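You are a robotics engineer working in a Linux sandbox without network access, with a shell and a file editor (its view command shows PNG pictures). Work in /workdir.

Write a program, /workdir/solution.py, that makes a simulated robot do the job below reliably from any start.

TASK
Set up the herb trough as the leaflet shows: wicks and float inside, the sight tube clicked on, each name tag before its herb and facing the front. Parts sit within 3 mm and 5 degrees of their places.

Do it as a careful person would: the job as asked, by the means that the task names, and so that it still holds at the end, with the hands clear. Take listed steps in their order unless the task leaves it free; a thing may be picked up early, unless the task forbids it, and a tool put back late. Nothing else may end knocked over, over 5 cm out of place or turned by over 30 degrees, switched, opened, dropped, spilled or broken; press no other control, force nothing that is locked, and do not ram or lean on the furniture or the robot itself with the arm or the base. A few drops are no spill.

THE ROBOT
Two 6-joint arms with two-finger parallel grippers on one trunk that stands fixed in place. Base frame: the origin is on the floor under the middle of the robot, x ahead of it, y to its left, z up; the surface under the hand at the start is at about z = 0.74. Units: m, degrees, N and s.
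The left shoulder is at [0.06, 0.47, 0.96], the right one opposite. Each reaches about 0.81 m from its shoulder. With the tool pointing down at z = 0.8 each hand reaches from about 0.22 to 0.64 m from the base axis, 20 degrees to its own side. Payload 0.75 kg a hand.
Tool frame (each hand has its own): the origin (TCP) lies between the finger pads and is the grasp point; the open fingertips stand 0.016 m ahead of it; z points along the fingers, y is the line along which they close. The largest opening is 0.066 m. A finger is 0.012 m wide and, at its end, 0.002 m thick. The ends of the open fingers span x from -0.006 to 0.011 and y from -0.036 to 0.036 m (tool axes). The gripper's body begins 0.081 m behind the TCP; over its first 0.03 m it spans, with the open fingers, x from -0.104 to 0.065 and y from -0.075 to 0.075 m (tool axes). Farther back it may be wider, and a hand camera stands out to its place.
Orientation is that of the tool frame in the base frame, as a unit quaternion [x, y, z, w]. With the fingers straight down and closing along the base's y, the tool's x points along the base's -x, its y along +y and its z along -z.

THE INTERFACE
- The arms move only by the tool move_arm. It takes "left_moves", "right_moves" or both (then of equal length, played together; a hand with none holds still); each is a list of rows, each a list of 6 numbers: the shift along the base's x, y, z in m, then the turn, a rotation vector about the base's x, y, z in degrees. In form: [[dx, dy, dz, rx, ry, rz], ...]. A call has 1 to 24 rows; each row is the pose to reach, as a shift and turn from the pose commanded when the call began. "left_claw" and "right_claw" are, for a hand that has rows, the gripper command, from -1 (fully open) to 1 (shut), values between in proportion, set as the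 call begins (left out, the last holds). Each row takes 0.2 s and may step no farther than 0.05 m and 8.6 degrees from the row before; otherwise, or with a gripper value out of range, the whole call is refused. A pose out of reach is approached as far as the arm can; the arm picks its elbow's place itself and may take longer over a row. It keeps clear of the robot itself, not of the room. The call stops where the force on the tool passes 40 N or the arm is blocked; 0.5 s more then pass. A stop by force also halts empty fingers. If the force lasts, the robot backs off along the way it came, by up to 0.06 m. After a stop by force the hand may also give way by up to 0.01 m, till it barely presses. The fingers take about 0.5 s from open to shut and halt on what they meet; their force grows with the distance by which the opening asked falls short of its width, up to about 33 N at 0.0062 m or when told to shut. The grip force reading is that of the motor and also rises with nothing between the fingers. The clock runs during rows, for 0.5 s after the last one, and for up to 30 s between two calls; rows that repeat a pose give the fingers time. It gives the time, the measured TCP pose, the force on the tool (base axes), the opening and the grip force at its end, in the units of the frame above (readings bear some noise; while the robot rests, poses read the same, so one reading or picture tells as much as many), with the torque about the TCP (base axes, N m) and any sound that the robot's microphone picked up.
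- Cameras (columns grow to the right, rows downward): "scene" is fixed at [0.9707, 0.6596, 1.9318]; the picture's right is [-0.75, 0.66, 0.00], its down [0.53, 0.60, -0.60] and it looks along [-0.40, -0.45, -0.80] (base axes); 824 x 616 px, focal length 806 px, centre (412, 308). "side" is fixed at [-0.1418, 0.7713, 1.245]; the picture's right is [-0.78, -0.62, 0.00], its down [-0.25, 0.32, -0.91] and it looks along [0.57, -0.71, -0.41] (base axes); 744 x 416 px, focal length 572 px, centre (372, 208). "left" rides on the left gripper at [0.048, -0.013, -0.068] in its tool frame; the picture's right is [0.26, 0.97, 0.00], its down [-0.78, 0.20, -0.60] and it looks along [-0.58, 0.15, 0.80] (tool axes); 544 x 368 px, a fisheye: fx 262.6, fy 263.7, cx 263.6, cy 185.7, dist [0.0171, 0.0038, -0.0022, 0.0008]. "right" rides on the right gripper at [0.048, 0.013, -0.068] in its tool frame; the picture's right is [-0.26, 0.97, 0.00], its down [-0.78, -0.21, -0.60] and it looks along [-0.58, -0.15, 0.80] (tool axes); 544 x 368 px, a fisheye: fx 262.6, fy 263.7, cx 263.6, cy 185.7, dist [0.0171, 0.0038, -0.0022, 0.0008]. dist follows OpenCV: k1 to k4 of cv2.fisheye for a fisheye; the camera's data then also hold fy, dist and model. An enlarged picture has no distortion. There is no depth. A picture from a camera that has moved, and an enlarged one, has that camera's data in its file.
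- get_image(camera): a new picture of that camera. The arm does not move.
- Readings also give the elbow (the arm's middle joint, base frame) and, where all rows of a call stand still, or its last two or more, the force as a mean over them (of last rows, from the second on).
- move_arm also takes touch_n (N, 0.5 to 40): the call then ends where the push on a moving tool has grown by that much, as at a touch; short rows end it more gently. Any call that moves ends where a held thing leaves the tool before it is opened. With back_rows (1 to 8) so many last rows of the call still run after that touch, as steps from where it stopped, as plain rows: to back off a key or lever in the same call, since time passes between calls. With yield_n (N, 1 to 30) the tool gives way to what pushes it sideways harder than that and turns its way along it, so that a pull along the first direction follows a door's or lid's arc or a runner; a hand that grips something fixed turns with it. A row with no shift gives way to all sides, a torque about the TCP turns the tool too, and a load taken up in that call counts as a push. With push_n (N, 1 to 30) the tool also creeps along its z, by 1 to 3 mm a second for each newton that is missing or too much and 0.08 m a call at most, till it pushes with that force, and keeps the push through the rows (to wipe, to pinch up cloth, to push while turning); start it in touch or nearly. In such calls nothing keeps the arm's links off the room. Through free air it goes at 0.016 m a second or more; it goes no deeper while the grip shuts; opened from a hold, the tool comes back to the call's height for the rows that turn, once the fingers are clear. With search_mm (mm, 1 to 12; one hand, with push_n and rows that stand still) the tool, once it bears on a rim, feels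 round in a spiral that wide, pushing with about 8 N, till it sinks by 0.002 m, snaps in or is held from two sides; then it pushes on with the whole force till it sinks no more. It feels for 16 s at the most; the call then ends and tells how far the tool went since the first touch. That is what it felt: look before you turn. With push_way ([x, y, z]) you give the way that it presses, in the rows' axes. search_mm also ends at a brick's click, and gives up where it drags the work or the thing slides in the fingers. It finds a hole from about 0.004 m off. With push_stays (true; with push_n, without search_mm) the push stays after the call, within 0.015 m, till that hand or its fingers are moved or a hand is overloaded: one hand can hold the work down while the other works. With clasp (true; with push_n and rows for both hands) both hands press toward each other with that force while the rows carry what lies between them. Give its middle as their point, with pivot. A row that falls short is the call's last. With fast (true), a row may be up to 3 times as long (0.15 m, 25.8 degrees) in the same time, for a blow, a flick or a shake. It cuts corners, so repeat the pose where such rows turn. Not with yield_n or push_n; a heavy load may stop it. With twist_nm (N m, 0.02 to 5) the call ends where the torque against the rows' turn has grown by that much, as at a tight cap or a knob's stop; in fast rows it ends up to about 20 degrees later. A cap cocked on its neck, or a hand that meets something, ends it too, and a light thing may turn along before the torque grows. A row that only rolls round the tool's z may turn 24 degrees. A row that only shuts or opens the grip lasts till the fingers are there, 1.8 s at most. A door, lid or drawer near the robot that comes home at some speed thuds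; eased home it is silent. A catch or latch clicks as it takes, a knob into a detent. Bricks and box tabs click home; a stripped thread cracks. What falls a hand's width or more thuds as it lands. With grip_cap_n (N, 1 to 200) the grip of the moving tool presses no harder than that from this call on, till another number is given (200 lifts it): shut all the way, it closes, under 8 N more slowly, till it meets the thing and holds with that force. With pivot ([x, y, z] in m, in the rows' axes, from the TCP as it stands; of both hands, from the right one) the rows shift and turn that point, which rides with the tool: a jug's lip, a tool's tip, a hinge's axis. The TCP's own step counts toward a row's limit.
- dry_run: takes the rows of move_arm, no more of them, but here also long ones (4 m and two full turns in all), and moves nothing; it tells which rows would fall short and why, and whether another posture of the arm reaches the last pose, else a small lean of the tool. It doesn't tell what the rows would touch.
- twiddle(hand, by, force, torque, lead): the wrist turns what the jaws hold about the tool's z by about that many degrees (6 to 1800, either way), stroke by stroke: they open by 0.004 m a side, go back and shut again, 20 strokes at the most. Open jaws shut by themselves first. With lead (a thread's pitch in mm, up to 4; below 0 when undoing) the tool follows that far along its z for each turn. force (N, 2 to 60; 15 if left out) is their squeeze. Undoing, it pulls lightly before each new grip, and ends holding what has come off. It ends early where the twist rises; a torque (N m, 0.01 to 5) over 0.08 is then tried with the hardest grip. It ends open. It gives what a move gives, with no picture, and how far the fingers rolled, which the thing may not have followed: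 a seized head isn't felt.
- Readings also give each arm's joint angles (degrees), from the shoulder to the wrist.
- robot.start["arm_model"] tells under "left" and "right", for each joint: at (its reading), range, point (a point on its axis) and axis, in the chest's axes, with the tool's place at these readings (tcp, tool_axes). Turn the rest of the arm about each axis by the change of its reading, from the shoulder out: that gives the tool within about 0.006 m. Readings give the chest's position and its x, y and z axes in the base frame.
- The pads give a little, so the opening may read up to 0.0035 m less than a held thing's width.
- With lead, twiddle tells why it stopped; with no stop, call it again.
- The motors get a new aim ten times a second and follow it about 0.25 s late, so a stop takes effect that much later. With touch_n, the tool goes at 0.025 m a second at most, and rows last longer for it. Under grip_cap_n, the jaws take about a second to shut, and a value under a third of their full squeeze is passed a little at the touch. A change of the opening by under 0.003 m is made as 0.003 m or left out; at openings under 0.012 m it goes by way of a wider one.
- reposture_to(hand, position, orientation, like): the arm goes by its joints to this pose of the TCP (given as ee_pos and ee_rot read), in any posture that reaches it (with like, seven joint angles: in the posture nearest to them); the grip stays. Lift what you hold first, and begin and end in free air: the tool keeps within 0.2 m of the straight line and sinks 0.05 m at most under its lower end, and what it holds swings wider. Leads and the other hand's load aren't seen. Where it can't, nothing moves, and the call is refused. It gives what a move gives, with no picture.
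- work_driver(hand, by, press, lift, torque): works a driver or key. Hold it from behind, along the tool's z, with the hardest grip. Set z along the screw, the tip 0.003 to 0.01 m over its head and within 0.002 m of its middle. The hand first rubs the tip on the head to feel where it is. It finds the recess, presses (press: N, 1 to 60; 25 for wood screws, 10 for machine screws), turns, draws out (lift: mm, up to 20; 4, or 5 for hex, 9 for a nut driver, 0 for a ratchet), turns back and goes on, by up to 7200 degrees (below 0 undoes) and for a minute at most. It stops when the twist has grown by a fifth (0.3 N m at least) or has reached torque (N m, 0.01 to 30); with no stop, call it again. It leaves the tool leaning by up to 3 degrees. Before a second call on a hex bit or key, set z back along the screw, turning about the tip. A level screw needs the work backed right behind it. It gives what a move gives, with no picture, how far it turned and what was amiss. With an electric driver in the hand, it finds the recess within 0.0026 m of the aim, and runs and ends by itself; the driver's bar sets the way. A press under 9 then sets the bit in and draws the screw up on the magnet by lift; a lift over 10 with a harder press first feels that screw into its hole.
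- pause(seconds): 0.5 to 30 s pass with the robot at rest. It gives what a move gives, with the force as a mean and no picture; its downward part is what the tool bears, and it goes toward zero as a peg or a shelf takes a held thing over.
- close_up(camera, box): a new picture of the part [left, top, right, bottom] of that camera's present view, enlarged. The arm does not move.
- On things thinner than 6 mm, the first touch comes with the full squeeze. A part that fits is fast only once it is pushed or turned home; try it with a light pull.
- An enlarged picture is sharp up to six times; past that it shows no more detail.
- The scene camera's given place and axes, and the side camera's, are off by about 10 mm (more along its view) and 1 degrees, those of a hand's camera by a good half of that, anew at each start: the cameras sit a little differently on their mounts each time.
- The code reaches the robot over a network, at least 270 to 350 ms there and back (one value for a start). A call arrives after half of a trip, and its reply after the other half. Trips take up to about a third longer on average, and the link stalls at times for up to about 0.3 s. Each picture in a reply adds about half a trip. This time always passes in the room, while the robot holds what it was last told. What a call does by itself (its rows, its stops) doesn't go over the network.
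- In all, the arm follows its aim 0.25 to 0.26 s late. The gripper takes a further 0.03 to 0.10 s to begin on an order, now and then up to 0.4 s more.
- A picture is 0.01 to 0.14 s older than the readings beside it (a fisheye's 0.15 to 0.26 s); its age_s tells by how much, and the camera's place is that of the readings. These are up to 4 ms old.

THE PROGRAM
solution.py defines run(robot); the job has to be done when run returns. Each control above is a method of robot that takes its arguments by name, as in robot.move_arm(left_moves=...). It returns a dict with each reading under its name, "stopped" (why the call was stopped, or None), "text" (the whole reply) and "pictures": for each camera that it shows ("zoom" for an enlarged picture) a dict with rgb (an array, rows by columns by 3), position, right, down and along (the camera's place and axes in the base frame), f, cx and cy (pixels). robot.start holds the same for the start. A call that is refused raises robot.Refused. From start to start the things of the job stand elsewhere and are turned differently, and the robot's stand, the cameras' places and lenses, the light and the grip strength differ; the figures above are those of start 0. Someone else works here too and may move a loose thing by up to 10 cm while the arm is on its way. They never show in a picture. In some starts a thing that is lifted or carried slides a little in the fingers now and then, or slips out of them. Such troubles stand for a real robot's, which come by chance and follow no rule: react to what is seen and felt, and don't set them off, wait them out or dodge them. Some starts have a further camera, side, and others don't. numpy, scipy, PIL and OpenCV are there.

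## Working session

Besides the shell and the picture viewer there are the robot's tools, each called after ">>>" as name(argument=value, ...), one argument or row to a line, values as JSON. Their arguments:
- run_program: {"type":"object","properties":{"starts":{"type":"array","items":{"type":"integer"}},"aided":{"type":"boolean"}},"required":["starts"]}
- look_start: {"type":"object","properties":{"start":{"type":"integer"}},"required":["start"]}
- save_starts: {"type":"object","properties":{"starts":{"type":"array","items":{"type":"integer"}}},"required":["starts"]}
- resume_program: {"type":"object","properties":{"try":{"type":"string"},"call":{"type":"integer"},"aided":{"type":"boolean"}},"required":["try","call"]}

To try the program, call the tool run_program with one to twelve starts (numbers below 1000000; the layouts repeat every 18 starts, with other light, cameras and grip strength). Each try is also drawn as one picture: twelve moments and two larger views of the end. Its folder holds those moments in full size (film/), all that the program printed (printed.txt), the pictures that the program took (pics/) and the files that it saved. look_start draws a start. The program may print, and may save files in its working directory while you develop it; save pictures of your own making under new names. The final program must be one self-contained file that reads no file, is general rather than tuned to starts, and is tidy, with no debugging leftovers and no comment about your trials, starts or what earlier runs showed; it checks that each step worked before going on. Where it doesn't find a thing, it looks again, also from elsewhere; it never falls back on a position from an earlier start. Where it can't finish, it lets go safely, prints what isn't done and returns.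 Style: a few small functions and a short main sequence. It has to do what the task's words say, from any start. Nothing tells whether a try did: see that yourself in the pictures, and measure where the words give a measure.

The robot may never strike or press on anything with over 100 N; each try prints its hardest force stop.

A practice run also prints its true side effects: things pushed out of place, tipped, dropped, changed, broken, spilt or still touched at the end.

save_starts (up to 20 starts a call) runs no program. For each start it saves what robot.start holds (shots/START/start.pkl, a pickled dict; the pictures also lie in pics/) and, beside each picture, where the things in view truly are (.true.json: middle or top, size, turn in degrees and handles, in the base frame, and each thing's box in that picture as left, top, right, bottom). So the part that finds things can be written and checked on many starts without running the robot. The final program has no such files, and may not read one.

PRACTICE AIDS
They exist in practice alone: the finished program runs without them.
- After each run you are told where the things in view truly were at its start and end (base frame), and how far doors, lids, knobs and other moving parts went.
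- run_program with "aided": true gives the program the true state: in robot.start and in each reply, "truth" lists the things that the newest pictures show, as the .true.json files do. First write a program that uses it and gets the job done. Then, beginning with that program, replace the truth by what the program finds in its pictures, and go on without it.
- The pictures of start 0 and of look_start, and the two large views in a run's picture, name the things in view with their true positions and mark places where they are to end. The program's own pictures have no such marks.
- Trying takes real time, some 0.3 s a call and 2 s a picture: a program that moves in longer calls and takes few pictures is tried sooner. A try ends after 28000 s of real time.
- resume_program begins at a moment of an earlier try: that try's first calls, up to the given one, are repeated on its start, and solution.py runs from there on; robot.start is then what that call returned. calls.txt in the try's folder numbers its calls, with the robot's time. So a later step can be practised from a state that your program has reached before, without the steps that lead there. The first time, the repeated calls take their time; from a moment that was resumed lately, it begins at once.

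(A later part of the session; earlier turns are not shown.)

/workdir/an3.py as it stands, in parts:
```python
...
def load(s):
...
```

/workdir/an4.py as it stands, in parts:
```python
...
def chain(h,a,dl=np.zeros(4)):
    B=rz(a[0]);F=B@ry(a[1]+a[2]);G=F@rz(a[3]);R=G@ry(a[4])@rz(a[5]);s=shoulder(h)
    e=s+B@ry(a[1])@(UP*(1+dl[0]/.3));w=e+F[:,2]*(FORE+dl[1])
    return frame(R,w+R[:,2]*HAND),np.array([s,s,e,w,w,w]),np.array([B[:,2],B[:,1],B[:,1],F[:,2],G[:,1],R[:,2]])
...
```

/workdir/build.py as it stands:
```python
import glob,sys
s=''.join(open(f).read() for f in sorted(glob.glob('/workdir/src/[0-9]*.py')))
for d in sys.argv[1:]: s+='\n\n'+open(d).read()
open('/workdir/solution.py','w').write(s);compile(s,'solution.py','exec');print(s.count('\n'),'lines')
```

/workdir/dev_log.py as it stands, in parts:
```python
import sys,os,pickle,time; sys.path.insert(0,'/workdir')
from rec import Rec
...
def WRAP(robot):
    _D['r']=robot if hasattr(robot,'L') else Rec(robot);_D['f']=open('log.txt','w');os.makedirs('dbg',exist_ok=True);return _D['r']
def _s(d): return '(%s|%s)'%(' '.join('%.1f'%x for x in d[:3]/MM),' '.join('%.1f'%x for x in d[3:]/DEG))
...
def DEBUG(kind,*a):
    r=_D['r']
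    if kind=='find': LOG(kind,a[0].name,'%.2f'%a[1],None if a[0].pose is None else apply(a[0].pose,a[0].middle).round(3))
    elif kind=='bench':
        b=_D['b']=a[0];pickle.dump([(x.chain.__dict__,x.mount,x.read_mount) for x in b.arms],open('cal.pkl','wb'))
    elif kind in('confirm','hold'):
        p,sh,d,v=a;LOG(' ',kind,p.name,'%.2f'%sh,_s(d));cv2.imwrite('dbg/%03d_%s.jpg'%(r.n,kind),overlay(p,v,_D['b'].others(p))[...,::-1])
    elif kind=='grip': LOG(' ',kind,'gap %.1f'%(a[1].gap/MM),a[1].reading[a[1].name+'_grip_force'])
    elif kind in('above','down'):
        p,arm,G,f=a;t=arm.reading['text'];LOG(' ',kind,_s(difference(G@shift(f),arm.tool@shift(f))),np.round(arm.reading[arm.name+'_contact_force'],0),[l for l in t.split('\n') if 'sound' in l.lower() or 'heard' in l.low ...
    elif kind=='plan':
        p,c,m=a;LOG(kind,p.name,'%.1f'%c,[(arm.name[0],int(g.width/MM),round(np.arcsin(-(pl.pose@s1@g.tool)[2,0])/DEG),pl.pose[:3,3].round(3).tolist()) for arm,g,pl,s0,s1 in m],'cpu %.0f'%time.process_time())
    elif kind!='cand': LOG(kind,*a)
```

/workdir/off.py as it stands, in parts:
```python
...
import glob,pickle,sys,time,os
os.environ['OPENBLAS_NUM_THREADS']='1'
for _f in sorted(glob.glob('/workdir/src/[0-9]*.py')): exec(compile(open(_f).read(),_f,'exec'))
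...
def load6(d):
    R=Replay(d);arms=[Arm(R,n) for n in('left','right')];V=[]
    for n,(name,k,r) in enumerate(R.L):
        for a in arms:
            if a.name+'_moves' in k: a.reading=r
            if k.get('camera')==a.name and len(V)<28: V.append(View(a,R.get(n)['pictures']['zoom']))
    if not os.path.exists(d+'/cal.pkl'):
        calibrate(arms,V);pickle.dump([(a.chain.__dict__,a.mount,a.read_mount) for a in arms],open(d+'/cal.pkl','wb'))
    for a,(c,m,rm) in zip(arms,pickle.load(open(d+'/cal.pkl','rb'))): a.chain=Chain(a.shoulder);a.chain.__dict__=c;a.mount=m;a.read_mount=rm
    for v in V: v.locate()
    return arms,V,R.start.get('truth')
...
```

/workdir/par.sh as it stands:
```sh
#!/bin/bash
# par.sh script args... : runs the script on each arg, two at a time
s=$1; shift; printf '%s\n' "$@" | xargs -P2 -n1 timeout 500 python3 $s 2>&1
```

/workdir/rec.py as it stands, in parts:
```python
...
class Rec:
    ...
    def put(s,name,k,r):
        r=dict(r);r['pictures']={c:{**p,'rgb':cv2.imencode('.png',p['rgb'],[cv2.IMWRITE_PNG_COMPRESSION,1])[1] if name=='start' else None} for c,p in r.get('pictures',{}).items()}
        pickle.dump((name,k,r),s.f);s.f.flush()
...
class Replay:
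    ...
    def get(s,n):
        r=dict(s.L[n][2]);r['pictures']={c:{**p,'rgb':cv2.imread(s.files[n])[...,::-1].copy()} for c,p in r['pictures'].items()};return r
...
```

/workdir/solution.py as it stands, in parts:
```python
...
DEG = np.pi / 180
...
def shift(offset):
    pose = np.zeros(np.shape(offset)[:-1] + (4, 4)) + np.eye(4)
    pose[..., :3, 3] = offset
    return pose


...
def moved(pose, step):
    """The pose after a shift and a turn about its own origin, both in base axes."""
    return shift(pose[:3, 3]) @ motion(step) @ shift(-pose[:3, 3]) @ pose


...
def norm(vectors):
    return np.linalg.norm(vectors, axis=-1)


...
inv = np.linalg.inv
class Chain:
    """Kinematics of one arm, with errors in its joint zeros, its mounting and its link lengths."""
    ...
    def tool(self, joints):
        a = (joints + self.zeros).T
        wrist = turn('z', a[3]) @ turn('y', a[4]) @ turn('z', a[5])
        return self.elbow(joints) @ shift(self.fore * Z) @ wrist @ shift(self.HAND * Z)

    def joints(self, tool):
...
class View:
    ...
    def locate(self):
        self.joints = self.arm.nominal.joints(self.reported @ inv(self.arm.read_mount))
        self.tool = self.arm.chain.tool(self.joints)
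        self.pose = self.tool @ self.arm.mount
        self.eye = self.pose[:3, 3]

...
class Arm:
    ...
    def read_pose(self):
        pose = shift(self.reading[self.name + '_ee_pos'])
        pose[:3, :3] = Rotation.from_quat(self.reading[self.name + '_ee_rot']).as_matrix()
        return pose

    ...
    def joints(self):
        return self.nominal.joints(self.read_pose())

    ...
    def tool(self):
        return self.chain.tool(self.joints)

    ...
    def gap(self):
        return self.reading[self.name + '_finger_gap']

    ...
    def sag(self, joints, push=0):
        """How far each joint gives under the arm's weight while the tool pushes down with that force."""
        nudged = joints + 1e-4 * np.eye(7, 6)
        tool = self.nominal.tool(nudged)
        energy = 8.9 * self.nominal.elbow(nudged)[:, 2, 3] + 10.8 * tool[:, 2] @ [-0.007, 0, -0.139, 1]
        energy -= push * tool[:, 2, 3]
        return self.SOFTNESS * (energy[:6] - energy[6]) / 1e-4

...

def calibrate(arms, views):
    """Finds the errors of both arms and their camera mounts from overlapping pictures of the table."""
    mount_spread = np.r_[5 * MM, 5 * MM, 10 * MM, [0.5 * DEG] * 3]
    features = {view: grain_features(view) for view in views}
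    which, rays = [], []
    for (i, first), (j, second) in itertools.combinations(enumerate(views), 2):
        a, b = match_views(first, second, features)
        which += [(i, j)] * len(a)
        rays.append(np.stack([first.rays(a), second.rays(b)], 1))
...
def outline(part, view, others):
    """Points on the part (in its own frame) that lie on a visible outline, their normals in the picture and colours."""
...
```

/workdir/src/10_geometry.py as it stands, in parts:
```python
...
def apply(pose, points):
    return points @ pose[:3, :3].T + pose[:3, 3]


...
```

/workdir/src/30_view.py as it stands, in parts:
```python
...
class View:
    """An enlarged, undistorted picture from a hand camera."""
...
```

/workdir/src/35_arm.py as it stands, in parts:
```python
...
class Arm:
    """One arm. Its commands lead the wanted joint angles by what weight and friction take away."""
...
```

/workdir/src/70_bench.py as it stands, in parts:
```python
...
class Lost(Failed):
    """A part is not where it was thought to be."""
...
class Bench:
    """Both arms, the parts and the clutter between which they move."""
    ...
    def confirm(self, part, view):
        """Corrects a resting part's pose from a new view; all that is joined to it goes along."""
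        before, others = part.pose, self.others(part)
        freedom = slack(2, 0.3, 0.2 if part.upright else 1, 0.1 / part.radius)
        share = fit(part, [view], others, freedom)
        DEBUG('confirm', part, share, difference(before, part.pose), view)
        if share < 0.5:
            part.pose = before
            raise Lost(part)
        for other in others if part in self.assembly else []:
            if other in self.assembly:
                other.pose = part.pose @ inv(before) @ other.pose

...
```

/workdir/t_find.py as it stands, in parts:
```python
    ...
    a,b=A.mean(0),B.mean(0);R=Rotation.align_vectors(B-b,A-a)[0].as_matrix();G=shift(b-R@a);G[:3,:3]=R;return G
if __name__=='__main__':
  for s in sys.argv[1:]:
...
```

>>> run_program(
  starts=[3,8],
  aided=true,
)

```text
start 3: the program crashed; ended at 109 s after 60 calls; force stops 0; side effects: none; picture: runs/007_start3/film.png
truly, at the start (base frame, m): herb trough middle [0.437, -0.016, 0.777], turned -92.0 degrees; trough deck middle [0.413, 0.368, 0.768], turned 4.0 degrees; basil pot middle [0.548, -0.483, 0.797], turned -158.0 degrees; basil name tag middle [0.513, -0.262, 0.769], turned -88.0 degrees; wick stick middle [0.24, 0.077, 0.761], turned -113.0 degrees; chives pot middle [0.293, -0.01, 0.797], turned -57.0 degrees; chives name tag middle [0.408, -0.265, 0.769], turned -88.0 degrees; wick stick middle [0.346, 0.151, 0.761], turned -4.0 degrees; sage pot middle [0.29, -0.406, 0.806], turned 160.0 degrees; sage name tag middle [0.303, -0.268, 0.769], turned -88.0 degrees; wick stick middle [0.583, 0.283, 0.77], turned -93.0 degrees; gauge float middle [0.465, 0.254, 0.793], turned -141.0 degrees; sight tube middle [0.542, 0.246, 0.774], turned 94.0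 degrees; herb pot board middle [0.41, -0.325, 0.752], turned -88.0 degrees; trough deck board middle [0.417, 0.313, 0.752], turned -86.0 degrees; herb trough leaflet middle [0.715, -0.03, 0.873], turned -89.0 degrees
truly, at the end (base frame, m): herb trough middle [0.437, -0.016, 0.777], turned -92.0 degrees; trough deck middle [0.413, 0.368, 0.768], turned 4.0 degrees; basil pot middle [0.548, -0.483, 0.797], turned -158.0 degrees; basil name tag middle [0.513, -0.262, 0.769], turned -88.0 degrees; wick stick middle [0.24, 0.077, 0.761], turned -113.0 degrees; chives pot middle [0.293, -0.01, 0.797], turned -57.0 degrees; chives name tag middle [0.408, -0.265, 0.769], turned -88.0 degrees; wick stick middle [0.346, 0.151, 0.761], turned -4.0 degrees; sage pot middle [0.29, -0.406, 0.806], turned 160.0 degrees; sage name tag middle [0.303, -0.268, 0.769], turned -88.0 degrees; wick stick middle [0.583, 0.283, 0.77], turned -93.0 degrees; gauge float middle [0.465, 0.254, 0.793], turned -141.0 degrees; sight tube middle [0.542, 0.246, 0.774], turned 94.0 degrees; herb pot board middle [0.41, -0.325, 0.752], turned -88.0 degrees; red sock middle [0.408, 0.526, 0.759], its own corners (two of the hem, then the upper outer ends) [[0.484, 0.537, 0.747], [0.381, 0.544, 0.741], [0.399, 0.513, 0.741], [0.396, 0.466, 0.743]], the middle of its top edge [0.433, 0.539, 0.797], 34% lying open; trough deck board middle [0.417, 0.313, 0.752], turned -86.0 degrees
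Traceback (most recent call last):
  File "solution.py", line 1234, in run
    bench = Bench(robot, [trough, deck, *pots, *tags, gauge, tube, *wicks])
  File "solution.py", line 1108, in __init__
    DEBUG('find', part, find(part, views, self.others(part), self.supports(part)))
    ~~~~~^^^^^^^^^^^^^^^^^^^^^^^^^^^^^^^^^^^^^^^^^^^^^^^^^^^^^^^^^^^^^^^^^^^^^^^^^
  File "solution.py", line 1262, in DEBUG
    if kind=='find': LOG(kind,a[0].name,'%.2f'%a[1],None if a[0].pose is None else apply(a[0].pose,a[0].middle).round(3))
                     ~~~^^^^^^^^^^^^^^^^^^^^^^^^^^^^^^^^^^^^^^^^^^^^^^^^^^^^^^^^^^^^^^^^^^^^^^^^^^^^^^^^^^^^^^^^^^^^^^^^^
  File "solution.py", line 1259, in LOG
    def LOG(*a): print('#%d %.0fs'%(_D['r'].n,_D['r'].t),*a,file=_D['f'],flush=True)
                       ~~~~~~~~~~~^~~~~~~~~~~~~~~~~~~~~~
TypeError: %d format: a real number is required, not function

start 8: the program crashed; ended at 105 s after 60 calls; force stops 0; side effects: none; picture: runs/007_start8/film.png
truly, at the start (base frame, m): herb trough middle [0.444, -0.053, 0.777], turned -90.0 degrees; trough deck middle [0.405, 0.305, 0.768], turned 0.0 degrees; basil pot middle [0.481, -0.474, 0.806], turned 0.0 degrees; basil name tag middle [0.508, -0.326, 0.769], turned -94.0 degrees; wick stick middle [0.289, -0.089, 0.761], turned -27.0 degrees; chives pot middle [0.347, -0.356, 0.806], turned -93.0 degrees; chives name tag middle [0.403, -0.318, 0.769], turned -94.0 degrees; wick stick middle [0.57, 0.061, 0.761], turned 111.0 degrees; sage pot middle [0.305, -0.545, 0.797], turned 74.0 degrees; sage name tag middle [0.299, -0.311, 0.769], turned -94.0 degrees; wick stick middle [0.304, -0.045, 0.761], turned 25.0 degrees; gauge float middle [0.455, 0.175, 0.793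], turned 90.0 degrees; sight tube middle [0.512, 0.183, 0.774], turned -85.0 degrees; herb pot board middle [0.399, -0.378, 0.752], turned -94.0 degrees; trough deck board middle [0.405, 0.25, 0.752], turned -90.0 degrees; herb trough leaflet middle [0.705, -0.045, 0.873], turned -90.0 degrees
truly, at the end (base frame, m): herb trough middle [0.444, -0.053, 0.777], turned -90.0 degrees; trough deck middle [0.405, 0.305, 0.768], turned 0.0 degrees; basil pot middle [0.481, -0.474, 0.806], turned 0.0 degrees; basil name tag middle [0.508, -0.326, 0.769], turned -94.0 degrees; wick stick middle [0.289, -0.089, 0.761], turned -27.0 degrees; chives pot middle [0.347, -0.356, 0.806], turned -93.0 degrees; chives name tag middle [0.403, -0.318, 0.769], turned -94.0 degrees; wick stick middle [0.57, 0.061, 0.761], turned 111.0 degrees; sage pot middle [0.305, -0.545, 0.797], turned 74.0 degrees; sage name tag middle [0.299, -0.311, 0.769], turned -94.0 degrees; wick stick middle [0.304, -0.045, 0.761], turned 25.0 degrees; gauge float middle [0.455, 0.175, 0.793], turned 90.0 degrees; sight tube middle [0.512, 0.183, 0.774], turned -85.0 degrees; herb pot board middle [0.399, -0.378, 0.752], turned -94.0 degrees; red sock middle [0.408, 0.475, 0.759], its own corners (two of the hem, then the upper outer ends) [[0.485, 0.487, 0.747], [0.381, 0.494, 0.741], [0.399, 0.462, 0.741], [0.396, 0.416, 0.743]], the middle of its top edge [0.433, 0.489, 0.797], 34% lying open; trough deck board middle [0.405, 0.25, 0.752], turned -90.0 degrees
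Traceback (most recent call last):
  File "solution.py", line 1234, in run
    bench = Bench(robot, [trough, deck, *pots, *tags, gauge, tube, *wicks])
  File "solution.py", line 1108, in __init__
    DEBUG('find', part, find(part, views, self.others(part), self.supports(part)))
    ~~~~~^^^^^^^^^^^^^^^^^^^^^^^^^^^^^^^^^^^^^^^^^^^^^^^^^^^^^^^^^^^^^^^^^^^^^^^^^
  File "solution.py", line 1262, in DEBUG
    if kind=='find': LOG(kind,a[0].name,'%.2f'%a[1],None if a[0].pose is None else apply(a[0].pose,a[0].middle).round(3))
                     ~~~^^^^^^^^^^^^^^^^^^^^^^^^^^^^^^^^^^^^^^^^^^^^^^^^^^^^^^^^^^^^^^^^^^^^^^^^^^^^^^^^^^^^^^^^^^^^^^^^^
  File "solution.py", line 1259, in LOG
    def LOG(*a): print('#%d %.0fs'%(_D['r'].n,_D['r'].t),*a,file=_D['f'],flush=True)
                       ~~~~~~~~~~~^~~~~~~~~~~~~~~~~~~~~~
TypeError: %d format: a real number is required, not function
```

```bash
cd /workdir && sed -i "s/robot if hasattr(robot,'L') else/robot if type(robot).__name__ in('Replay','Fake') else/" dev_log.py && cat > fake.py <<'E'
# dev only: runs solution.py's logic against a kinematic stand-in after replaying a recorded survey
import sys,os,pickle,time,numpy as np
os.environ['OPENBLAS_NUM_THREADS']='1'
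sys.path.insert(0,'/workdir')
from rec import Replay,End
G={'__name__':'sol'};exec(compile(open('/workdir/solution.py').read(),'/workdir/solution.py','exec'),G);globals().update({k:v for k,v in G.items() if k[0]!='_'})
class Fake:
    class Refused(Exception): pass
    def __init__(s,d,trouble=0):
        s.R=Replay(d);s.start=s.R.start;s.n=0;s.t=0;s.N=sorted(s.R.files)[27]+1;s.cmd={};s.true=None;s.held={};s.rng=np.random.default_rng(trouble);s.trouble=trouble;s.gap={'left':.066,'right':.066}
    def bench(s):
        b=G['_D']['b']
        if s.true is None: s.true={p:p.pose for p in b.parts if p.pose is not None};s.r=dict(s.R.last);s.cmd={a.name:a.command for a in b.arms};s.pic=s.R.get(s.N-1)['pictures']['zoom']
        return b
    def move_arm(s,**k):
        s.n+=1
        if s.n<=s.N: return s.R.move_arm(**k)
        for a in s.bench().arms:
            if a.name+'_moves' not in k: continue
            rows=np.array(k[a.name+'_moves']);d=np.diff(np.r_[0*rows[:1],rows],axis=0);assert len(rows)<=24 and norm(d[:,:3]).max()<=.05;s.t+=.2*len(rows)+.9
            s.cmd[a.name]=moved(s.cmd[a.name],rows[-1]*[1,1,1,DEG,DEG,DEG]);q=a.nominal.joints(s.cmd[a.name]);q=q-a.sag(q-a.sag(q));q=np.clip(a.joints,q-a.FRICTION,q+a.FRICTION)
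            if a.name in s.held:
                p,H=s.held[a.name];T=a.chain.tool(q)@H;fl=G['_D'].get('floor')
                if fl is not None and norm((T-fl)[:2,3])<.03 and T[2,3]<fl[2,3]: q=a.chain.joints(fl@inv(H))
                s.true[p]=a.chain.tool(q)@H
                if s.trouble and s.rng.random()<.01: print('  [slip]',p.name);s.true[p]=shift(s.rng.uniform(-.02,.02,3)*[1,1,0])@s.origin;del s.held[a.name];s.gap[a.name]=0
            T=a.chain.tool(q)
            if a.name+'_claw' in k:
                g=(1-k[a.name+'_claw'])/2*.066;assert -1e-9<=g<=.0661
                if g<.001 and a.name not in s.held:
                    for p,P in s.true.items():
                        for gr in getattr(p,'grips',[]):
                            if (abs(P@p.symmetries@gr.tool-T)*[1,1,1,20]).max((1,2)).min()<.08: s.held[a.name]=(p,inv(T)@P);s.gap[a.name]=gr.width-.001;s.origin=P
                    if a.name not in s.held: s.gap[a.name]=0
                elif g>=.001: s.held.pop(a.name,None);s.gap[a.name]=g
            T=a.nominal.tool(q);s.r={**s.r,a.name+'_ee_pos':T[:3,3],a.name+'_ee_rot':Rotation.from_matrix(T[:3,:3]).as_quat(),a.name+'_finger_gap':s.gap[a.name],'text':'click'}
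        return s.r
    def close_up(s,camera,box):
        s.n+=1
        if s.n<=s.N: return s.R.close_up()
        a=[a for a in s.bench().arms if a.name==camera][0];C=a.read_pose()@a.read_mount;L=a.lens;c=np.array([L['cx'],L['cy']]);b=(np.reshape(box,(2,2))-c)/L['f'];b=np.tan(b);f=544/(b[1]-b[0]).max()
        return {'pictures':{'zoom':dict(rgb=s.pic['rgb'],position=C[:3,3],right=C[:3,0],down=C[:3,1],along=C[:3,2],f=f,cx=-b[0,0]*f,cy=-b[0,1]*f)}}
def patch(F):
    real={k:G[k] for k in('fit','seek','find')}
    def mk(name,reach):
        def f(part,views,others,*a,**k):
            if F.true is None: return real[name](part,views,others,*a,**k)
            if part not in F.true: return .1
            C=F.true[part]@part.symmetries;old=part.pose;T=C[abs(C-(np.eye(4) if old is None else old)).sum((1,2)).argmin()]
            if name!='find' and norm((T-old)[:3,3])>reach: return .1
            part.pose=T;n=sum(len(outline(part,v,others)[0]) for v in views)
            if n<8: part.pose=None if name=='find' else old
            return .9*min(1,n/14)
        G[name]=f
    mk('fit',.005);mk('seek',.015);mk('find',9)
if __name__=='__main__':
    a=sys.argv[1].split(':');d=os.path.abspath(a[0] if '/' in a[0] else f'runs/006_start{a[0]}');o='/tmp/fake_'+d.split('start')[-1];os.makedirs(o,exist_ok=True);os.chdir(o);F=Fake(d,int(a[1]) if a[1:] else 0);patch(F)
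    if os.path.exists(d+'/cal.pkl'):
        def cal(arms,V):
            for a,(c,m,rm) in zip(arms,pickle.load(open(d+'/cal.pkl','rb'))): a.chain=Chain(a.shoulder);a.chain.__dict__=c;a.mount=m;a.read_mount=rm
            for v in V: v.locate()
        G['calibrate']=cal
    G['overlay']=lambda *a:np.zeros((2,2,3),np.uint8)
    G['run'](F);print(sys.argv[1],'calls',F.n,'sim %.0f cpu %.0f'%(F.t,time.process_time()))
E
sed -i "s/        p,arm,G,f=a;t=/        p,arm,G,f=a;_D['floor']=G@arm.hold;t=/" dev_log.py; python3 build.py dev_log.py; ./par.sh fake.py 3 8; grep -c . /tmp/fake_3/log.txt; sed -n 14,32p /tmp/fake_3/log.txt
```

```text
1272 lines
Traceback (most recent call last):
  File "/workdir/fake.py", line 64, in <module>
    G['run'](F);print(sys.argv[1],'calls',F.n,'sim %.0f cpu %.0f'%(F.t,time.process_time()))
    ~~~~~~~~^^^
  File "/workdir/solution.py", line 1234, in run
    bench = Bench(robot, [trough, deck, *pots, *tags, gauge, tube, *wicks])
  File "/workdir/solution.py", line 1105, in __init__
    views = self.survey()
  File "/workdir/solution.py", line 1122, in survey
    views.append(arm.look())
                 ~~~~~~~~^^
  File "/workdir/solution.py", line 567, in look
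    return View(self, self.robot.close_up(camera=self.name, box=box)['pictures']['zoom'])
                      ~~~~~~~~~~~~~~~~~~~^^^^^^^^^^^^^^^^^^^^^^^^^^^
  File "/workdir/fake.py", line 40, in close_up
    if s.n<=s.N: return s.R.close_up()
                        ~~~~~~~~~~~~^^
  File "/workdir/rec.py", line 30, in call
    if s.n>=len(s.L) or s.L[s.n][0]!=name: raise End(s.n)
                                           ^^^^^^^^^^^^^^
rec.End: 33
Traceback (most recent call last):
  File "/workdir/fake.py", line 64, in <module>
    G['run'](F);print(sys.argv[1],'calls',F.n,'sim %.0f cpu %.0f'%(F.t,time.process_time()))
    ~~~~~~~~^^^
  File "/workdir/solution.py", line 1234, in run
    bench = Bench(robot, [trough, deck, *pots, *tags, gauge, tube, *wicks])
  File "/workdir/solution.py", line 1105, in __init__
    views = self.survey()
  File "/workdir/solution.py", line 1122, in survey
    views.append(arm.look())
                 ~~~~~~~~^^
  File "/workdir/solution.py", line 567, in look
    return View(self, self.robot.close_up(camera=self.name, box=box)['pictures']['zoom'])
                      ~~~~~~~~~~~~~~~~~~~^^^^^^^^^^^^^^^^^^^^^^^^^^^
  File "/workdir/fake.py", line 40, in close_up
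    if s.n<=s.N: return s.R.close_up()
                        ~~~~~~~~~~~~^^
  File "/workdir/rec.py", line 30, in call
    if s.n>=len(s.L) or s.L[s.n][0]!=name: raise End(s.n)
                                           ^^^^^^^^^^^^^^
rec.End: 33
0
```

```bash
cd /workdir && python3 - <<'E'
s=open('fake.py').read()
a=s.index('    def bench(s)');b=s.index("            if a.name+'_moves' not in k")
s=s[:a]+'''        s.arms=[Arm(s,n) for n in('left','right')];s.r=dict(s.start);s.cmd={a.name:a.command for a in s.arms};s.pic=s.R.get(s.N-1)['pictures']['zoom'];s.d=d;s.cal(s.arms,[])
    def cal(s,arms,V):
        for a,(c,m,rm) in zip(arms,pickle.load(open(s.d+'/cal.pkl','rb'))): a.chain=Chain(a.shoulder);a.chain.__dict__=c;a.mount=m;a.read_mount=rm
        for v in V: v.locate()
    def views(s,arms):
        V=[];old=[a.reading for a in arms]
        for n,(name,k,r) in enumerate(s.R.L[:s.N]):
            for a in arms:
                if a.name+'_moves' in k: a.reading=r
                if k.get('camera')==a.name: V.append(View(a,s.R.get(n)['pictures']['zoom']))
        for a,r in zip(arms,old): a.reading=r
        return V
    def move_arm(s,**k):
        s.n+=1
        if s.true is None and 'b' in G['_D']: s.true={p:p.pose for p in G['_D']['b'].parts if p.pose is not None}
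        for a in s.arms:
'''+s[b:]
s=s.replace("        if s.n<=s.N: return s.R.close_up()\n","").replace("s.bench().arms","s.arms")
a=s.index("    if os.path.exists(d+'/cal.pkl')");b=s.index("    G['overlay']")
s=s[:a]+"    G['calibrate']=F.cal;sv=Bench.survey;Bench.survey=lambda b,*a:F.views(b.arms) if F.true is None else sv(b,*a)\n"+s[b:]
open('fake.py','w').write(s)
E
./par.sh fake.py 3 8 | tail -20; grep -c . /tmp/fake_3/log.txt; sed -n 14,28p /tmp/fake_3/log.txt
```

```text
the deck is not where it was expected
no free way was found for the right arm
no free way was found for the right arm
no free way was found for the right arm
the chives tag is out of reach
the sage tag is not where it was expected
8 calls 45 sim 98 cpu 34
the wick is not where it was expected
the wick is not where it was expected
the wick is not where it was expected
the float is not where it was expected
the trough is not where it was expected
the sight tube is not where it was expected
the basil pot is not where it was expected
no free way was found for the left arm
the deck is not where it was expected
the basil tag is not where it was expected
the chives tag is not where it was expected
the sage tag is not where it was expected
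3 calls 49 sim 123 cpu 31
44
#2 6s plan wick 1.0 [('l', 12, 0, [0.452, 0.085, 0.745])] cpu 19
#4 10s   confirm wick 0.00 (0.0 0.0 0.0|0.0 0.0 0.0)
#4 10s plan wick 1.0 [('l', 12, -11, [0.45, 0.005, 0.746])] cpu 19
#6 15s   confirm wick 0.00 (0.0 0.0 0.0|0.0 0.0 0.0)
#6 15s plan wick 1.0 [('r', 12, 5, [0.448, -0.075, 0.747])] cpu 19
#9 25s   confirm wick 0.00 (0.0 0.0 0.0|0.0 0.0 0.0)
#9 25s plan float 1.5 [('l', 4, 41, [0.455, -0.134, 0.748])] cpu 19
#13 38s   confirm float 0.00 (0.0 0.0 0.0|0.0 0.0 0.0)
#13 38s plan deck 1.2 [('l', 28, 25, [0.435, -0.014, 0.801])] cpu 20
#16 49s   confirm deck 0.90 (0.0 0.0 0.0|0.0 0.0 0.0)
#22 58s   grip gap 27.0 0.0
#24 60s   hold deck 0.10 (0.0 0.0 0.0|0.0 0.0 0.0)
#26 64s   hold deck 0.10 (0.0 0.0 0.0|0.0 0.0 0.0)
#26 64s   confirm trough 0.00 (0.0 0.0 0.0|0.0 0.0 0.0)
#26 64s plan sight tube 1.3 [('l', 22, 19, [0.354, -0.043, 0.992])] cpu 20
```

```bash
cd /workdir && sed -i "s/'text':'click'}/'text':'click'};a.reading=s.r/" fake.py; ./par.sh fake.py 3 8 | tail -20; grep -c . /tmp/fake_3/log.txt; sed -n 14,26p /tmp/fake_3/log.txt
```

```text
the trough is not where it was expected
the deck is not where it was expected
the basil pot is not where it was expected
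the deck is not where it was expected
no free way was found for the right arm
no free way was found for the right arm
the deck is not where it was expected
the deck is not where it was expected
8 calls 133 sim 245 cpu 38
the left arm does not reach there
the left arm does not reach there
the trough is not where it was expected
the deck is not where it was expected
the deck is not where it was expected
no free way was found for the right arm
no free way was found for the right arm
the deck is not where it was expected
the deck is not where it was expected
the deck is not where it was expected
3 calls 149 sim 291 cpu 41
97
#2 6s plan wick 1.0 [('l', 12, 0, [0.452, 0.085, 0.745])] cpu 18
#4 10s   confirm wick 0.90 (0.0 0.0 0.0|0.0 0.0 0.0)
#6 13s   grip gap 11.0 0.0
#8 15s   hold wick 0.90 (-0.0 0.0 -0.0|-0.0 0.0 0.0)
#10 18s   hold wick 0.90 (-0.0 -0.0 0.0|-0.0 -0.0 -0.0)
#10 18s   confirm trough 0.90 (0.0 0.0 0.0|0.0 0.0 0.0)
#12 20s   hold wick 0.90 (-0.0 0.0 -0.0|-0.0 -0.0 -0.0)
#12 20s   confirm trough 0.90 (0.0 0.0 0.0|0.0 0.0 0.0)
#15 24s   above (0.2 0.2 14.7|-0.0 -0.0 0.0) [ 1. -0.  1.] ['click']
#16 25s   down (0.3 0.1 7.1|-0.0 -0.1 0.0) [ 1. -0.  1.] ['click']
#17 27s   down (0.0 -0.0 -0.0|-0.0 -0.0 0.0) [ 1. -0.  1.] ['click']
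#21 33s   confirm wick 0.90 (-0.0 -0.0 0.0|-0.0 -0.0 0.0)
#21 33s plan wick 1.0 [('l', 12, -11, [0.45, 0.005, 0.746])] cpu 18
```

```bash
cd /workdir && sed -n 27,60p /tmp/fake_3/log.txt | cut -c1-70 | grep -v 'hold.*0.90'
```

```text
#23 38s   confirm wick 0.90 (0.0 0.0 0.0|0.0 0.0 0.0)
#28 45s   grip gap 11.0 0.0
#34 60s   confirm trough 0.90 (0.0 0.0 0.0|0.0 0.0 0.0)
#36 62s   confirm trough 0.90 (0.0 0.0 0.0|0.0 0.0 0.0)
#37 63s   above (-0.1 -0.2 14.3|-0.0 0.0 0.0) [ 1. -0.  1.] ['click']
#38 65s   down (-0.2 -0.3 6.4|-0.1 0.0 0.0) [ 1. -0.  1.] ['click']
#39 67s   down (-9.6 12.8 -0.6|-0.7 1.2 90.0) [ 1. -0.  1.] ['click']
#41 72s plan wick 1.0 [('r', 12, 5, [0.448, -0.075, 0.747])] cpu 19
#44 82s   confirm wick 0.90 (0.0 0.0 0.0|0.0 0.0 0.0)
#47 87s   grip gap 11.0 0.1
#51 93s   confirm trough 0.90 (0.0 0.0 0.0|0.0 0.0 0.0)
#53 95s   confirm trough 0.90 (0.0 0.0 0.0|0.0 0.0 0.0)
#56 98s   above (-0.0 0.1 14.7|0.0 0.0 0.0) [ 1.  1. -0.] ['click']
#57 100s   down (-0.1 0.2 7.1|0.1 0.0 0.0) [ 1.  1. -0.] ['click']
#58 102s   down (0.0 0.0 0.0|-0.5 0.8 60.0) [ 1.  1. -0.] ['click']
#62 109s   confirm wick 0.90 (-0.0 0.0 0.0|0.0 -0.0 -0.0)
#62 109s plan float 1.5 [('l', 4, 41, [0.455, -0.134, 0.748])] cpu 21
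#66 120s   confirm float 0.90 (0.0 0.0 0.0|0.0 0.0 0.0)
#68 124s   grip gap 3.5 0.0
#73 132s   confirm trough 0.90 (0.0 0.0 0.0|0.0 0.0 0.0)
#75 135s   confirm trough 0.90 (0.0 0.0 0.0|0.0 0.0 0.0)
#77 137s   above (-0.0 0.1 15.5|0.1 0.1 0.1) [ 1. -0.  1.] ['click']
#78 139s   down (0.5 -0.4 8.4|-0.0 -0.0 0.1) [ 1. -0.  1.] ['click']
#79 140s   down (-141.0 185.9 -7.8|1.2 -2.0 -150.0) [ 1. -0.  1.] ['cl
#81 147s plan deck 1.2 [('l', 28, 25, [0.435, -0.014, 0.801])] cpu 21
```

```bash
cd /workdir && python3 - <<'E'
s=open('fake.py').read()
s=s.replace("if fl is not None and norm((T-fl)[:2,3])<.03 and T[2,3]<fl[2,3]: q=a.chain.joints(fl@inv(H))","e=None if fl is None else apply(fl,p.middle)-apply(T,p.middle)\n                if fl is not None and norm(e[:2])<.01 and e[2]>0: q=a.chain.joints(shift(e[2]*Z)@a.chain.tool(q)) if e[2]<.002 else a.chain.joints(shift((apply(fl,p.middle)-apply(s.true[p],p.middle))*Z)@a.tool)")
open('fake.py','w').write(s)
s=open('src/70_bench.py').read()
s=s.replace("            raise Lost(part)\n","            return\n")
open('src/70_bench.py','w').write(s)
E
python3 build.py dev_log.py; ./par.sh fake.py 3 8 | tail -20
```

```text
1272 lines
3 calls 273 sim 452 cpu 27
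8 calls 241 sim 398 cpu 28
```

>>> run_program(
  starts=[3,8],
  aided=true,
)

```text
start 3: the program ran to its end; ended at 434 s after 226 calls; force stops 1, the hardest at 40 N; side effects: herb sage is still touched; picture: runs/008_start3/film.png
truly, at the start (base frame, m): herb trough middle [0.437, -0.016, 0.777], turned -92.0 degrees; trough deck middle [0.413, 0.368, 0.768], turned 4.0 degrees; basil pot middle [0.548, -0.483, 0.797], turned -158.0 degrees; basil name tag middle [0.513, -0.262, 0.769], turned -88.0 degrees; wick stick middle [0.24, 0.077, 0.761], turned -113.0 degrees; chives pot middle [0.293, -0.01, 0.797], turned -57.0 degrees; chives name tag middle [0.408, -0.265, 0.769], turned -88.0 degrees; wick stick middle [0.346, 0.151, 0.761], turned -4.0 degrees; sage pot middle [0.29, -0.406, 0.806], turned 160.0 degrees; sage name tag middle [0.303, -0.268, 0.769], turned -88.0 degrees; wick stick middle [0.583, 0.283, 0.77], turned -93.0 degrees; gauge float middle [0.465, 0.254, 0.793], turned -141.0 degrees; sight tube middle [0.542, 0.246, 0.774], turned 94.0 degrees; herb pot board middle [0.41, -0.325, 0.752], turned -88.0 degrees; trough deck board middle [0.417, 0.313, 0.752], turned -86.0 degrees; herb trough leaflet middle [0.715, -0.03, 0.873], turned -89.0 degrees
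truly, at the end (base frame, m): herb trough middle [0.434, -0.014, 0.777], turned -92.0 degrees; trough deck middle [0.419, 0.369, 0.768], turned 4.0 degrees; basil pot middle [0.319, 0.377, 0.806], turned 51.0 degrees; basil name tag middle [0.513, -0.262, 0.769], turned -88.0 degrees; wick stick middle [0.446, -0.075, 0.766], turned 165.0 degrees; chives pot middle [0.293, -0.01, 0.797], turned -57.0 degrees; chives name tag middle [0.408, -0.265, 0.769], turned -88.0 degrees; wick stick middle [0.449, 0.005, 0.766], turned -34.0 degrees; sage pot middle [0.29, -0.404, 0.807], turned 160.0 degrees; sage name tag middle [0.303, -0.268, 0.769], turned -88.0 degrees; wick stick middle [0.452, 0.086, 0.766], turned -92.0 degrees; gauge float middle [0.452, -0.133, 0.789], turned -47.0 degrees; sight tube middle [0.535, 0.399, 0.798], turned 80.0 degrees; herb pot board middle [0.41, -0.325, 0.752], turned -88.0 degrees; red sock middle [0.408, 0.526, 0.759], its own corners (two of the hem, then the upper outer ends) [[0.484, 0.537, 0.747], [0.381, 0.544, 0.741], [0.399, 0.513, 0.741], [0.396, 0.466, 0.743]], the middle of its top edge [0.433, 0.539, 0.797], 34% lying open; trough deck board middle [0.417, 0.313, 0.752], turned -86.0 degrees
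the deck was missed
the left arm was stopped: stopped in row 8 (left hand): the force on the tool passed its limit at 40 N (the readings are from after the stop); the commanded pose is now the measured one
no free way was found for the left arm
the right arm was stopped: stopped in row 5 (right hand): the held thing left the tool; the commanded pose is now the measured one
the basil tag is out of reach
the chives tag is out of reach
the sage tag is out of reach

start 8: the program ran to its end; ended at 488 s after 267 calls; force stops 1, the hardest at 43 N; side effects: none; picture: runs/008_start8/film.png
truly, at the start (base frame, m): herb trough middle [0.444, -0.053, 0.777], turned -90.0 degrees; trough deck middle [0.405, 0.305, 0.768], turned 0.0 degrees; basil pot middle [0.481, -0.474, 0.806], turned 0.0 degrees; basil name tag middle [0.508, -0.326, 0.769], turned -94.0 degrees; wick stick middle [0.289, -0.089, 0.761], turned -27.0 degrees; chives pot middle [0.347, -0.356, 0.806], turned -93.0 degrees; chives name tag middle [0.403, -0.318, 0.769], turned -94.0 degrees; wick stick middle [0.57, 0.061, 0.761], turned 111.0 degrees; sage pot middle [0.305, -0.545, 0.797], turned 74.0 degrees; sage name tag middle [0.299, -0.311, 0.769], turned -94.0 degrees; wick stick middle [0.304, -0.045, 0.761], turned 25.0 degrees; gauge float middle [0.455, 0.175, 0.793], turned 90.0 degrees; sight tube middle [0.512, 0.183, 0.774], turned -85.0 degrees; herb pot board middle [0.399, -0.378, 0.752], turned -94.0 degrees; trough deck board middle [0.405, 0.25, 0.752], turned -90.0 degrees; herb trough leaflet middle [0.705, -0.045, 0.873], turned -90.0 degrees
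truly, at the end (base frame, m): herb trough middle [0.444, -0.053, 0.777], turned -90.0 degrees; trough deck middle [0.406, 0.306, 0.768], turned 0.0 degrees; basil pot middle [0.307, 0.319, 0.806], turned -4.0 degrees; basil name tag middle [0.508, -0.326, 0.769], turned -94.0 degrees; wick stick middle [0.458, -0.113, 0.766], turned -26.0 degrees; chives pot middle [0.246, -0.04, 0.797], turned -91.0 degrees; chives name tag middle [0.403, -0.318, 0.769], turned -94.0 degrees; wick stick middle [0.458, 0.048, 0.766], turned -174.0 degrees; sage pot middle [0.325, -0.009, 0.797], turned 95.0 degrees; sage name tag middle [0.299, -0.311, 0.769], turned -94.0 degrees; wick stick middle [0.457, -0.033, 0.766], turned 100.0 degrees; gauge float middle [0.466, -0.171, 0.789], turned 25.0 degrees; sight tube middle [0.524, 0.329, 0.798], turned -85.0 degrees; herb pot board middle [0.399, -0.378, 0.752], turned -94.0 degrees; red sock middle [0.408, 0.475, 0.759], its own corners (two of the hem, then the upper outer ends) [[0.485, 0.487, 0.747], [0.381, 0.494, 0.741], [0.399, 0.462, 0.741], [0.396, 0.416, 0.743]], the middle of its top edge [0.433, 0.489, 0.797], 34% lying open; trough deck board middle [0.405, 0.25, 0.752], turned -90.0 degrees
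the deck was missed
the left arm was stopped: stopped in row 7 (left hand): the force on the tool passed its limit at 43 N (the readings are from after the stop); the commanded pose is now the measured one
no free way was found for the left arm
no free way was found for the left arm
the basil tag is out of reach
the chives tag is out of reach
the sage tag is out of reach
```

```bash
cd /workdir && sed -n 14,200p runs/008_start3/log.txt | cut -c1-130 | sed 's/  */ /g'
```

```text
#60 109s plan wick 1.0 [('l', 12, 0, [0.452, 0.084, 0.745])] cpu 24
#62 136s confirm wick 0.96 (-0.6 -0.1 -0.0|0.0 -0.0 0.4)
#65 142s grip gap 10.5 33.0
#67 143s hold wick 0.91 (1.1 -0.3 0.2|0.3 0.9 0.0)
#69 147s hold wick 0.91 (0.3 -0.0 -0.2|0.0 0.1 -0.0)
#69 147s confirm trough 0.97 (0.1 -0.4 -0.2|-0.0 -0.0 0.2)
#71 150s hold wick 0.91 (0.2 -0.1 -0.2|0.1 0.3 -0.0)
#71 150s confirm trough 0.98 (-0.1 0.1 -0.0|0.0 -0.0 -0.2)
#79 161s above (-0.6 -1.4 12.3|-0.4 0.1 0.0) [ 6. -7. -0.] 
#80 162s down (-1.3 -0.2 3.9|-0.2 0.4 0.0) [ 1. -2. 2.] 
#81 164s down (-0.9 -0.4 0.5|-0.3 0.2 0.1) [ 2. -0. 9.] 
#85 170s confirm wick 0.67 (0.1 -0.3 -0.0|0.0 -0.0 0.6)
#85 170s plan wick 1.0 [('l', 12, -11, [0.45, 0.004, 0.746])] cpu 25
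#88 178s confirm wick 0.96 (-0.1 0.3 0.0|-0.0 -0.0 0.7)
#94 188s grip gap 10.5 33.0
#96 190s hold wick 0.90 (-0.3 -0.7 0.1|0.6 -0.1 0.1)
#98 194s hold wick 0.90 (-0.2 0.1 0.1|-0.0 -0.7 0.0)
#98 194s confirm trough 0.94 (0.2 0.6 0.5|-0.3 0.1 -0.1)
#100 197s hold wick 0.90 (0.0 0.0 -0.0|0.1 -0.0 0.0)
#100 197s confirm trough 0.98 (0.0 0.3 -0.5|0.2 -0.0 0.4)
#103 201s above (-0.4 -0.1 12.9|0.0 0.1 -0.1) [ 6. -9. -3.] 
#104 203s down (0.4 -0.7 6.4|-0.4 -0.2 -0.1) [ 2. -2. 3.] 
#105 204s down (0.6 -0.6 -0.6|-0.3 -0.2 -0.2) [ 3. -5. 8.] 
#109 210s confirm wick 0.84 (-0.3 -0.3 0.0|0.1 0.0 1.0)
#109 210s plan wick 1.0 [('r', 12, 5, [0.449, -0.075, 0.747])] cpu 25
#113 225s confirm wick 0.96 (-0.1 -0.0 0.0|-0.0 -0.0 -0.4)
#117 232s grip gap 10.5 33.3
#119 234s hold wick 0.91 (-0.1 0.1 -0.0|-0.1 0.1 0.0)
#121 239s hold wick 0.91 (0.3 0.1 -0.1|-0.1 0.2 0.0)
#121 239s confirm trough 0.88 (-0.9 -0.2 0.1|-0.0 -0.1 -0.1)
#123 242s hold wick 0.91 (0.1 0.0 -0.4|-0.0 0.4 -0.0)
#123 242s confirm trough 0.90 (-0.5 0.1 0.3|-0.1 -0.0 0.1)
#124 244s above (-0.0 0.1 14.5|0.2 -0.1 -0.2) [-1. -1. 2.] 
#125 245s down (-0.1 0.8 7.3|0.2 -0.2 -0.1) [1. 2. 3.] 
#126 247s down (-0.3 -0.2 -1.2|0.0 -0.1 -0.4) [2. 1. 3.] 
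#130 252s confirm wick 0.76 (-0.3 -0.4 -0.0|0.1 -0.0 -0.1)
#130 252s plan float 1.5 [('l', 4, 41, [0.455, -0.133, 0.748])] cpu 26
#134 264s confirm float 0.95 (0.3 0.7 -0.1|-0.0 0.0 0.6)
#136 269s grip gap 3.8 33.1
#138 270s hold float 0.95 (0.4 0.1 1.0|-0.3 -0.1 0.1)
#141 278s hold float 0.92 (2.0 0.1 0.5|0.0 0.5 -0.1)
#141 278s confirm trough 0.88 (-0.9 2.0 -0.1|0.0 -0.0 -0.2)
#143 281s hold float 0.95 (0.0 0.0 0.0|-0.0 0.1 0.0)
#143 281s confirm trough 0.72 (-1.2 1.8 -0.2|0.2 0.0 -0.2)
#146 285s above (-0.4 -0.0 13.9|-0.0 0.3 0.2) [-5. 8. 3.] 
#147 287s down (1.7 -2.4 10.0|-0.6 -0.1 0.4) [ 0. -1. 3.] 
#148 288s down (0.4 -2.3 -1.1|-0.4 0.1 0.1) [-4. 5. 2.] 
#152 294s confirm float 0.91 (-0.8 -2.1 0.0|0.0 -0.0 0.2)
#152 294s plan deck 1.2 [('l', 28, -20, [0.432, -0.01, 0.801])] cpu 26
#154 300s confirm deck 0.99 (-0.6 0.0 -0.5|0.0 0.1 0.1)
#158 307s grip gap 29.7 33.5
#158 307s plan sight tube 1.0 [('l', 22, 0, [0.524, 0.4, 0.771])] cpu 26
#160 312s confirm sight tube 0.89 (-0.6 -0.8 0.2|-0.0 0.0 0.8)
#163 318s grip gap 21.0 32.7
#165 319s hold sight tube 0.91 (0.0 -0.2 -0.6|-0.1 -0.4 -0.0)
#167 323s hold sight tube 0.47 (0.0 0.0 -0.2|-0.0 0.0 0.0)
#167 323s confirm deck 0.98 (0.1 0.8 -0.1|-0.1 0.0 -0.5)
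#169 325s hold sight tube 0.44 (1.2 -0.0 -0.4|-0.1 1.2 0.0)
#169 325s confirm deck 0.98 (-0.0 0.3 0.0|-0.1 -0.0 -0.1)
#170 326s above (-0.3 -0.6 21.5|-0.0 0.1 0.1) [ 8. -1. 0.] 
#171 328s down (-0.5 -0.6 13.3|-0.1 -0.1 0.0) [ 1. -0. 3.] 
#172 331s down (3.0 -0.3 -1.7|-0.3 -1.0 0.2) [ 3. 1. 18.] 
#176 336s confirm sight tube 0.35 (3.5 0.5 0.2|-0.0 0.0 -0.3)
#176 336s plan basil pot 2.0 [('r', 58, 0, [0.24, 0.06, 0.74]), ('l', 58, 0, [0.308, 0.376, 0.735])] cpu 27
#179 346s confirm basil pot 0.88 (-0.4 -0.5 0.1|0.0 -0.0 -0.1)
#181 350s grip gap 56.7 33.0
#183 352s hold basil pot 0.94 (-0.0 0.1 -0.4|-0.1 -0.3 0.0)
#186 360s hold basil pot 0.94 (0.1 0.1 -0.2|-0.1 0.1 -0.0)
#188 362s hold basil pot 0.94 (0.1 0.0 -0.1|-0.1 0.1 -0.0)
#196 372s above (0.3 0.6 3.5|0.3 -0.1 0.0) [ 3. 7. -1.] 
#197 374s down (-0.3 -0.2 0.1|0.2 -0.0 -0.1) [-0. -0. 6.] 
#201 379s confirm basil pot 0.95 (-0.5 -0.3 0.1|0.0 -0.0 -0.0)
#201 379s plan basil pot 1.0 [('l', 58, 0, [0.308, 0.376, 0.735])] cpu 29
#205 394s confirm basil pot 0.90 (-0.1 -0.4 0.1|-0.0 0.0 0.0)
#210 403s grip gap 57.0 32.5
#212 404s hold basil pot 0.94 (0.7 -0.3 -0.2|0.0 -0.1 0.0)
#214 410s hold basil pot 0.71 (0.2 -0.1 -0.1|0.1 0.3 0.0)
#214 410s confirm deck 0.97 (3.3 0.2 -0.1|-0.0 -0.0 -0.1)
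#216 412s hold basil pot 0.77 (0.2 0.0 -0.2|-0.0 0.2 -0.0)
#216 412s confirm deck 0.98 (0.1 0.3 -0.1|-0.0 -0.1 -0.0)
#217 413s above (0.2 0.1 39.8|-0.1 -0.1 0.1) [2. 0. 2.] 
#218 415s down (-0.8 0.6 31.9|-0.1 0.1 0.1) [ 2. -1. 3.] 
#219 417s plan chives pot 1.1 [('l', 58, -15, [0.391, 0.382, 0.735])] cpu 32
#219 417s plan sage pot 2.0 [('r', 58, 0, [0.24, 0.06, 0.74]), ('l', 58, 0, [0.471, 0.388, 0.735])] cpu 34
#222 426s confirm sage pot 0.93 (-0.2 -0.4 0.1|-0.0 -0.0 -0.0)
#225 432s grip gap 57.0 32.9
```

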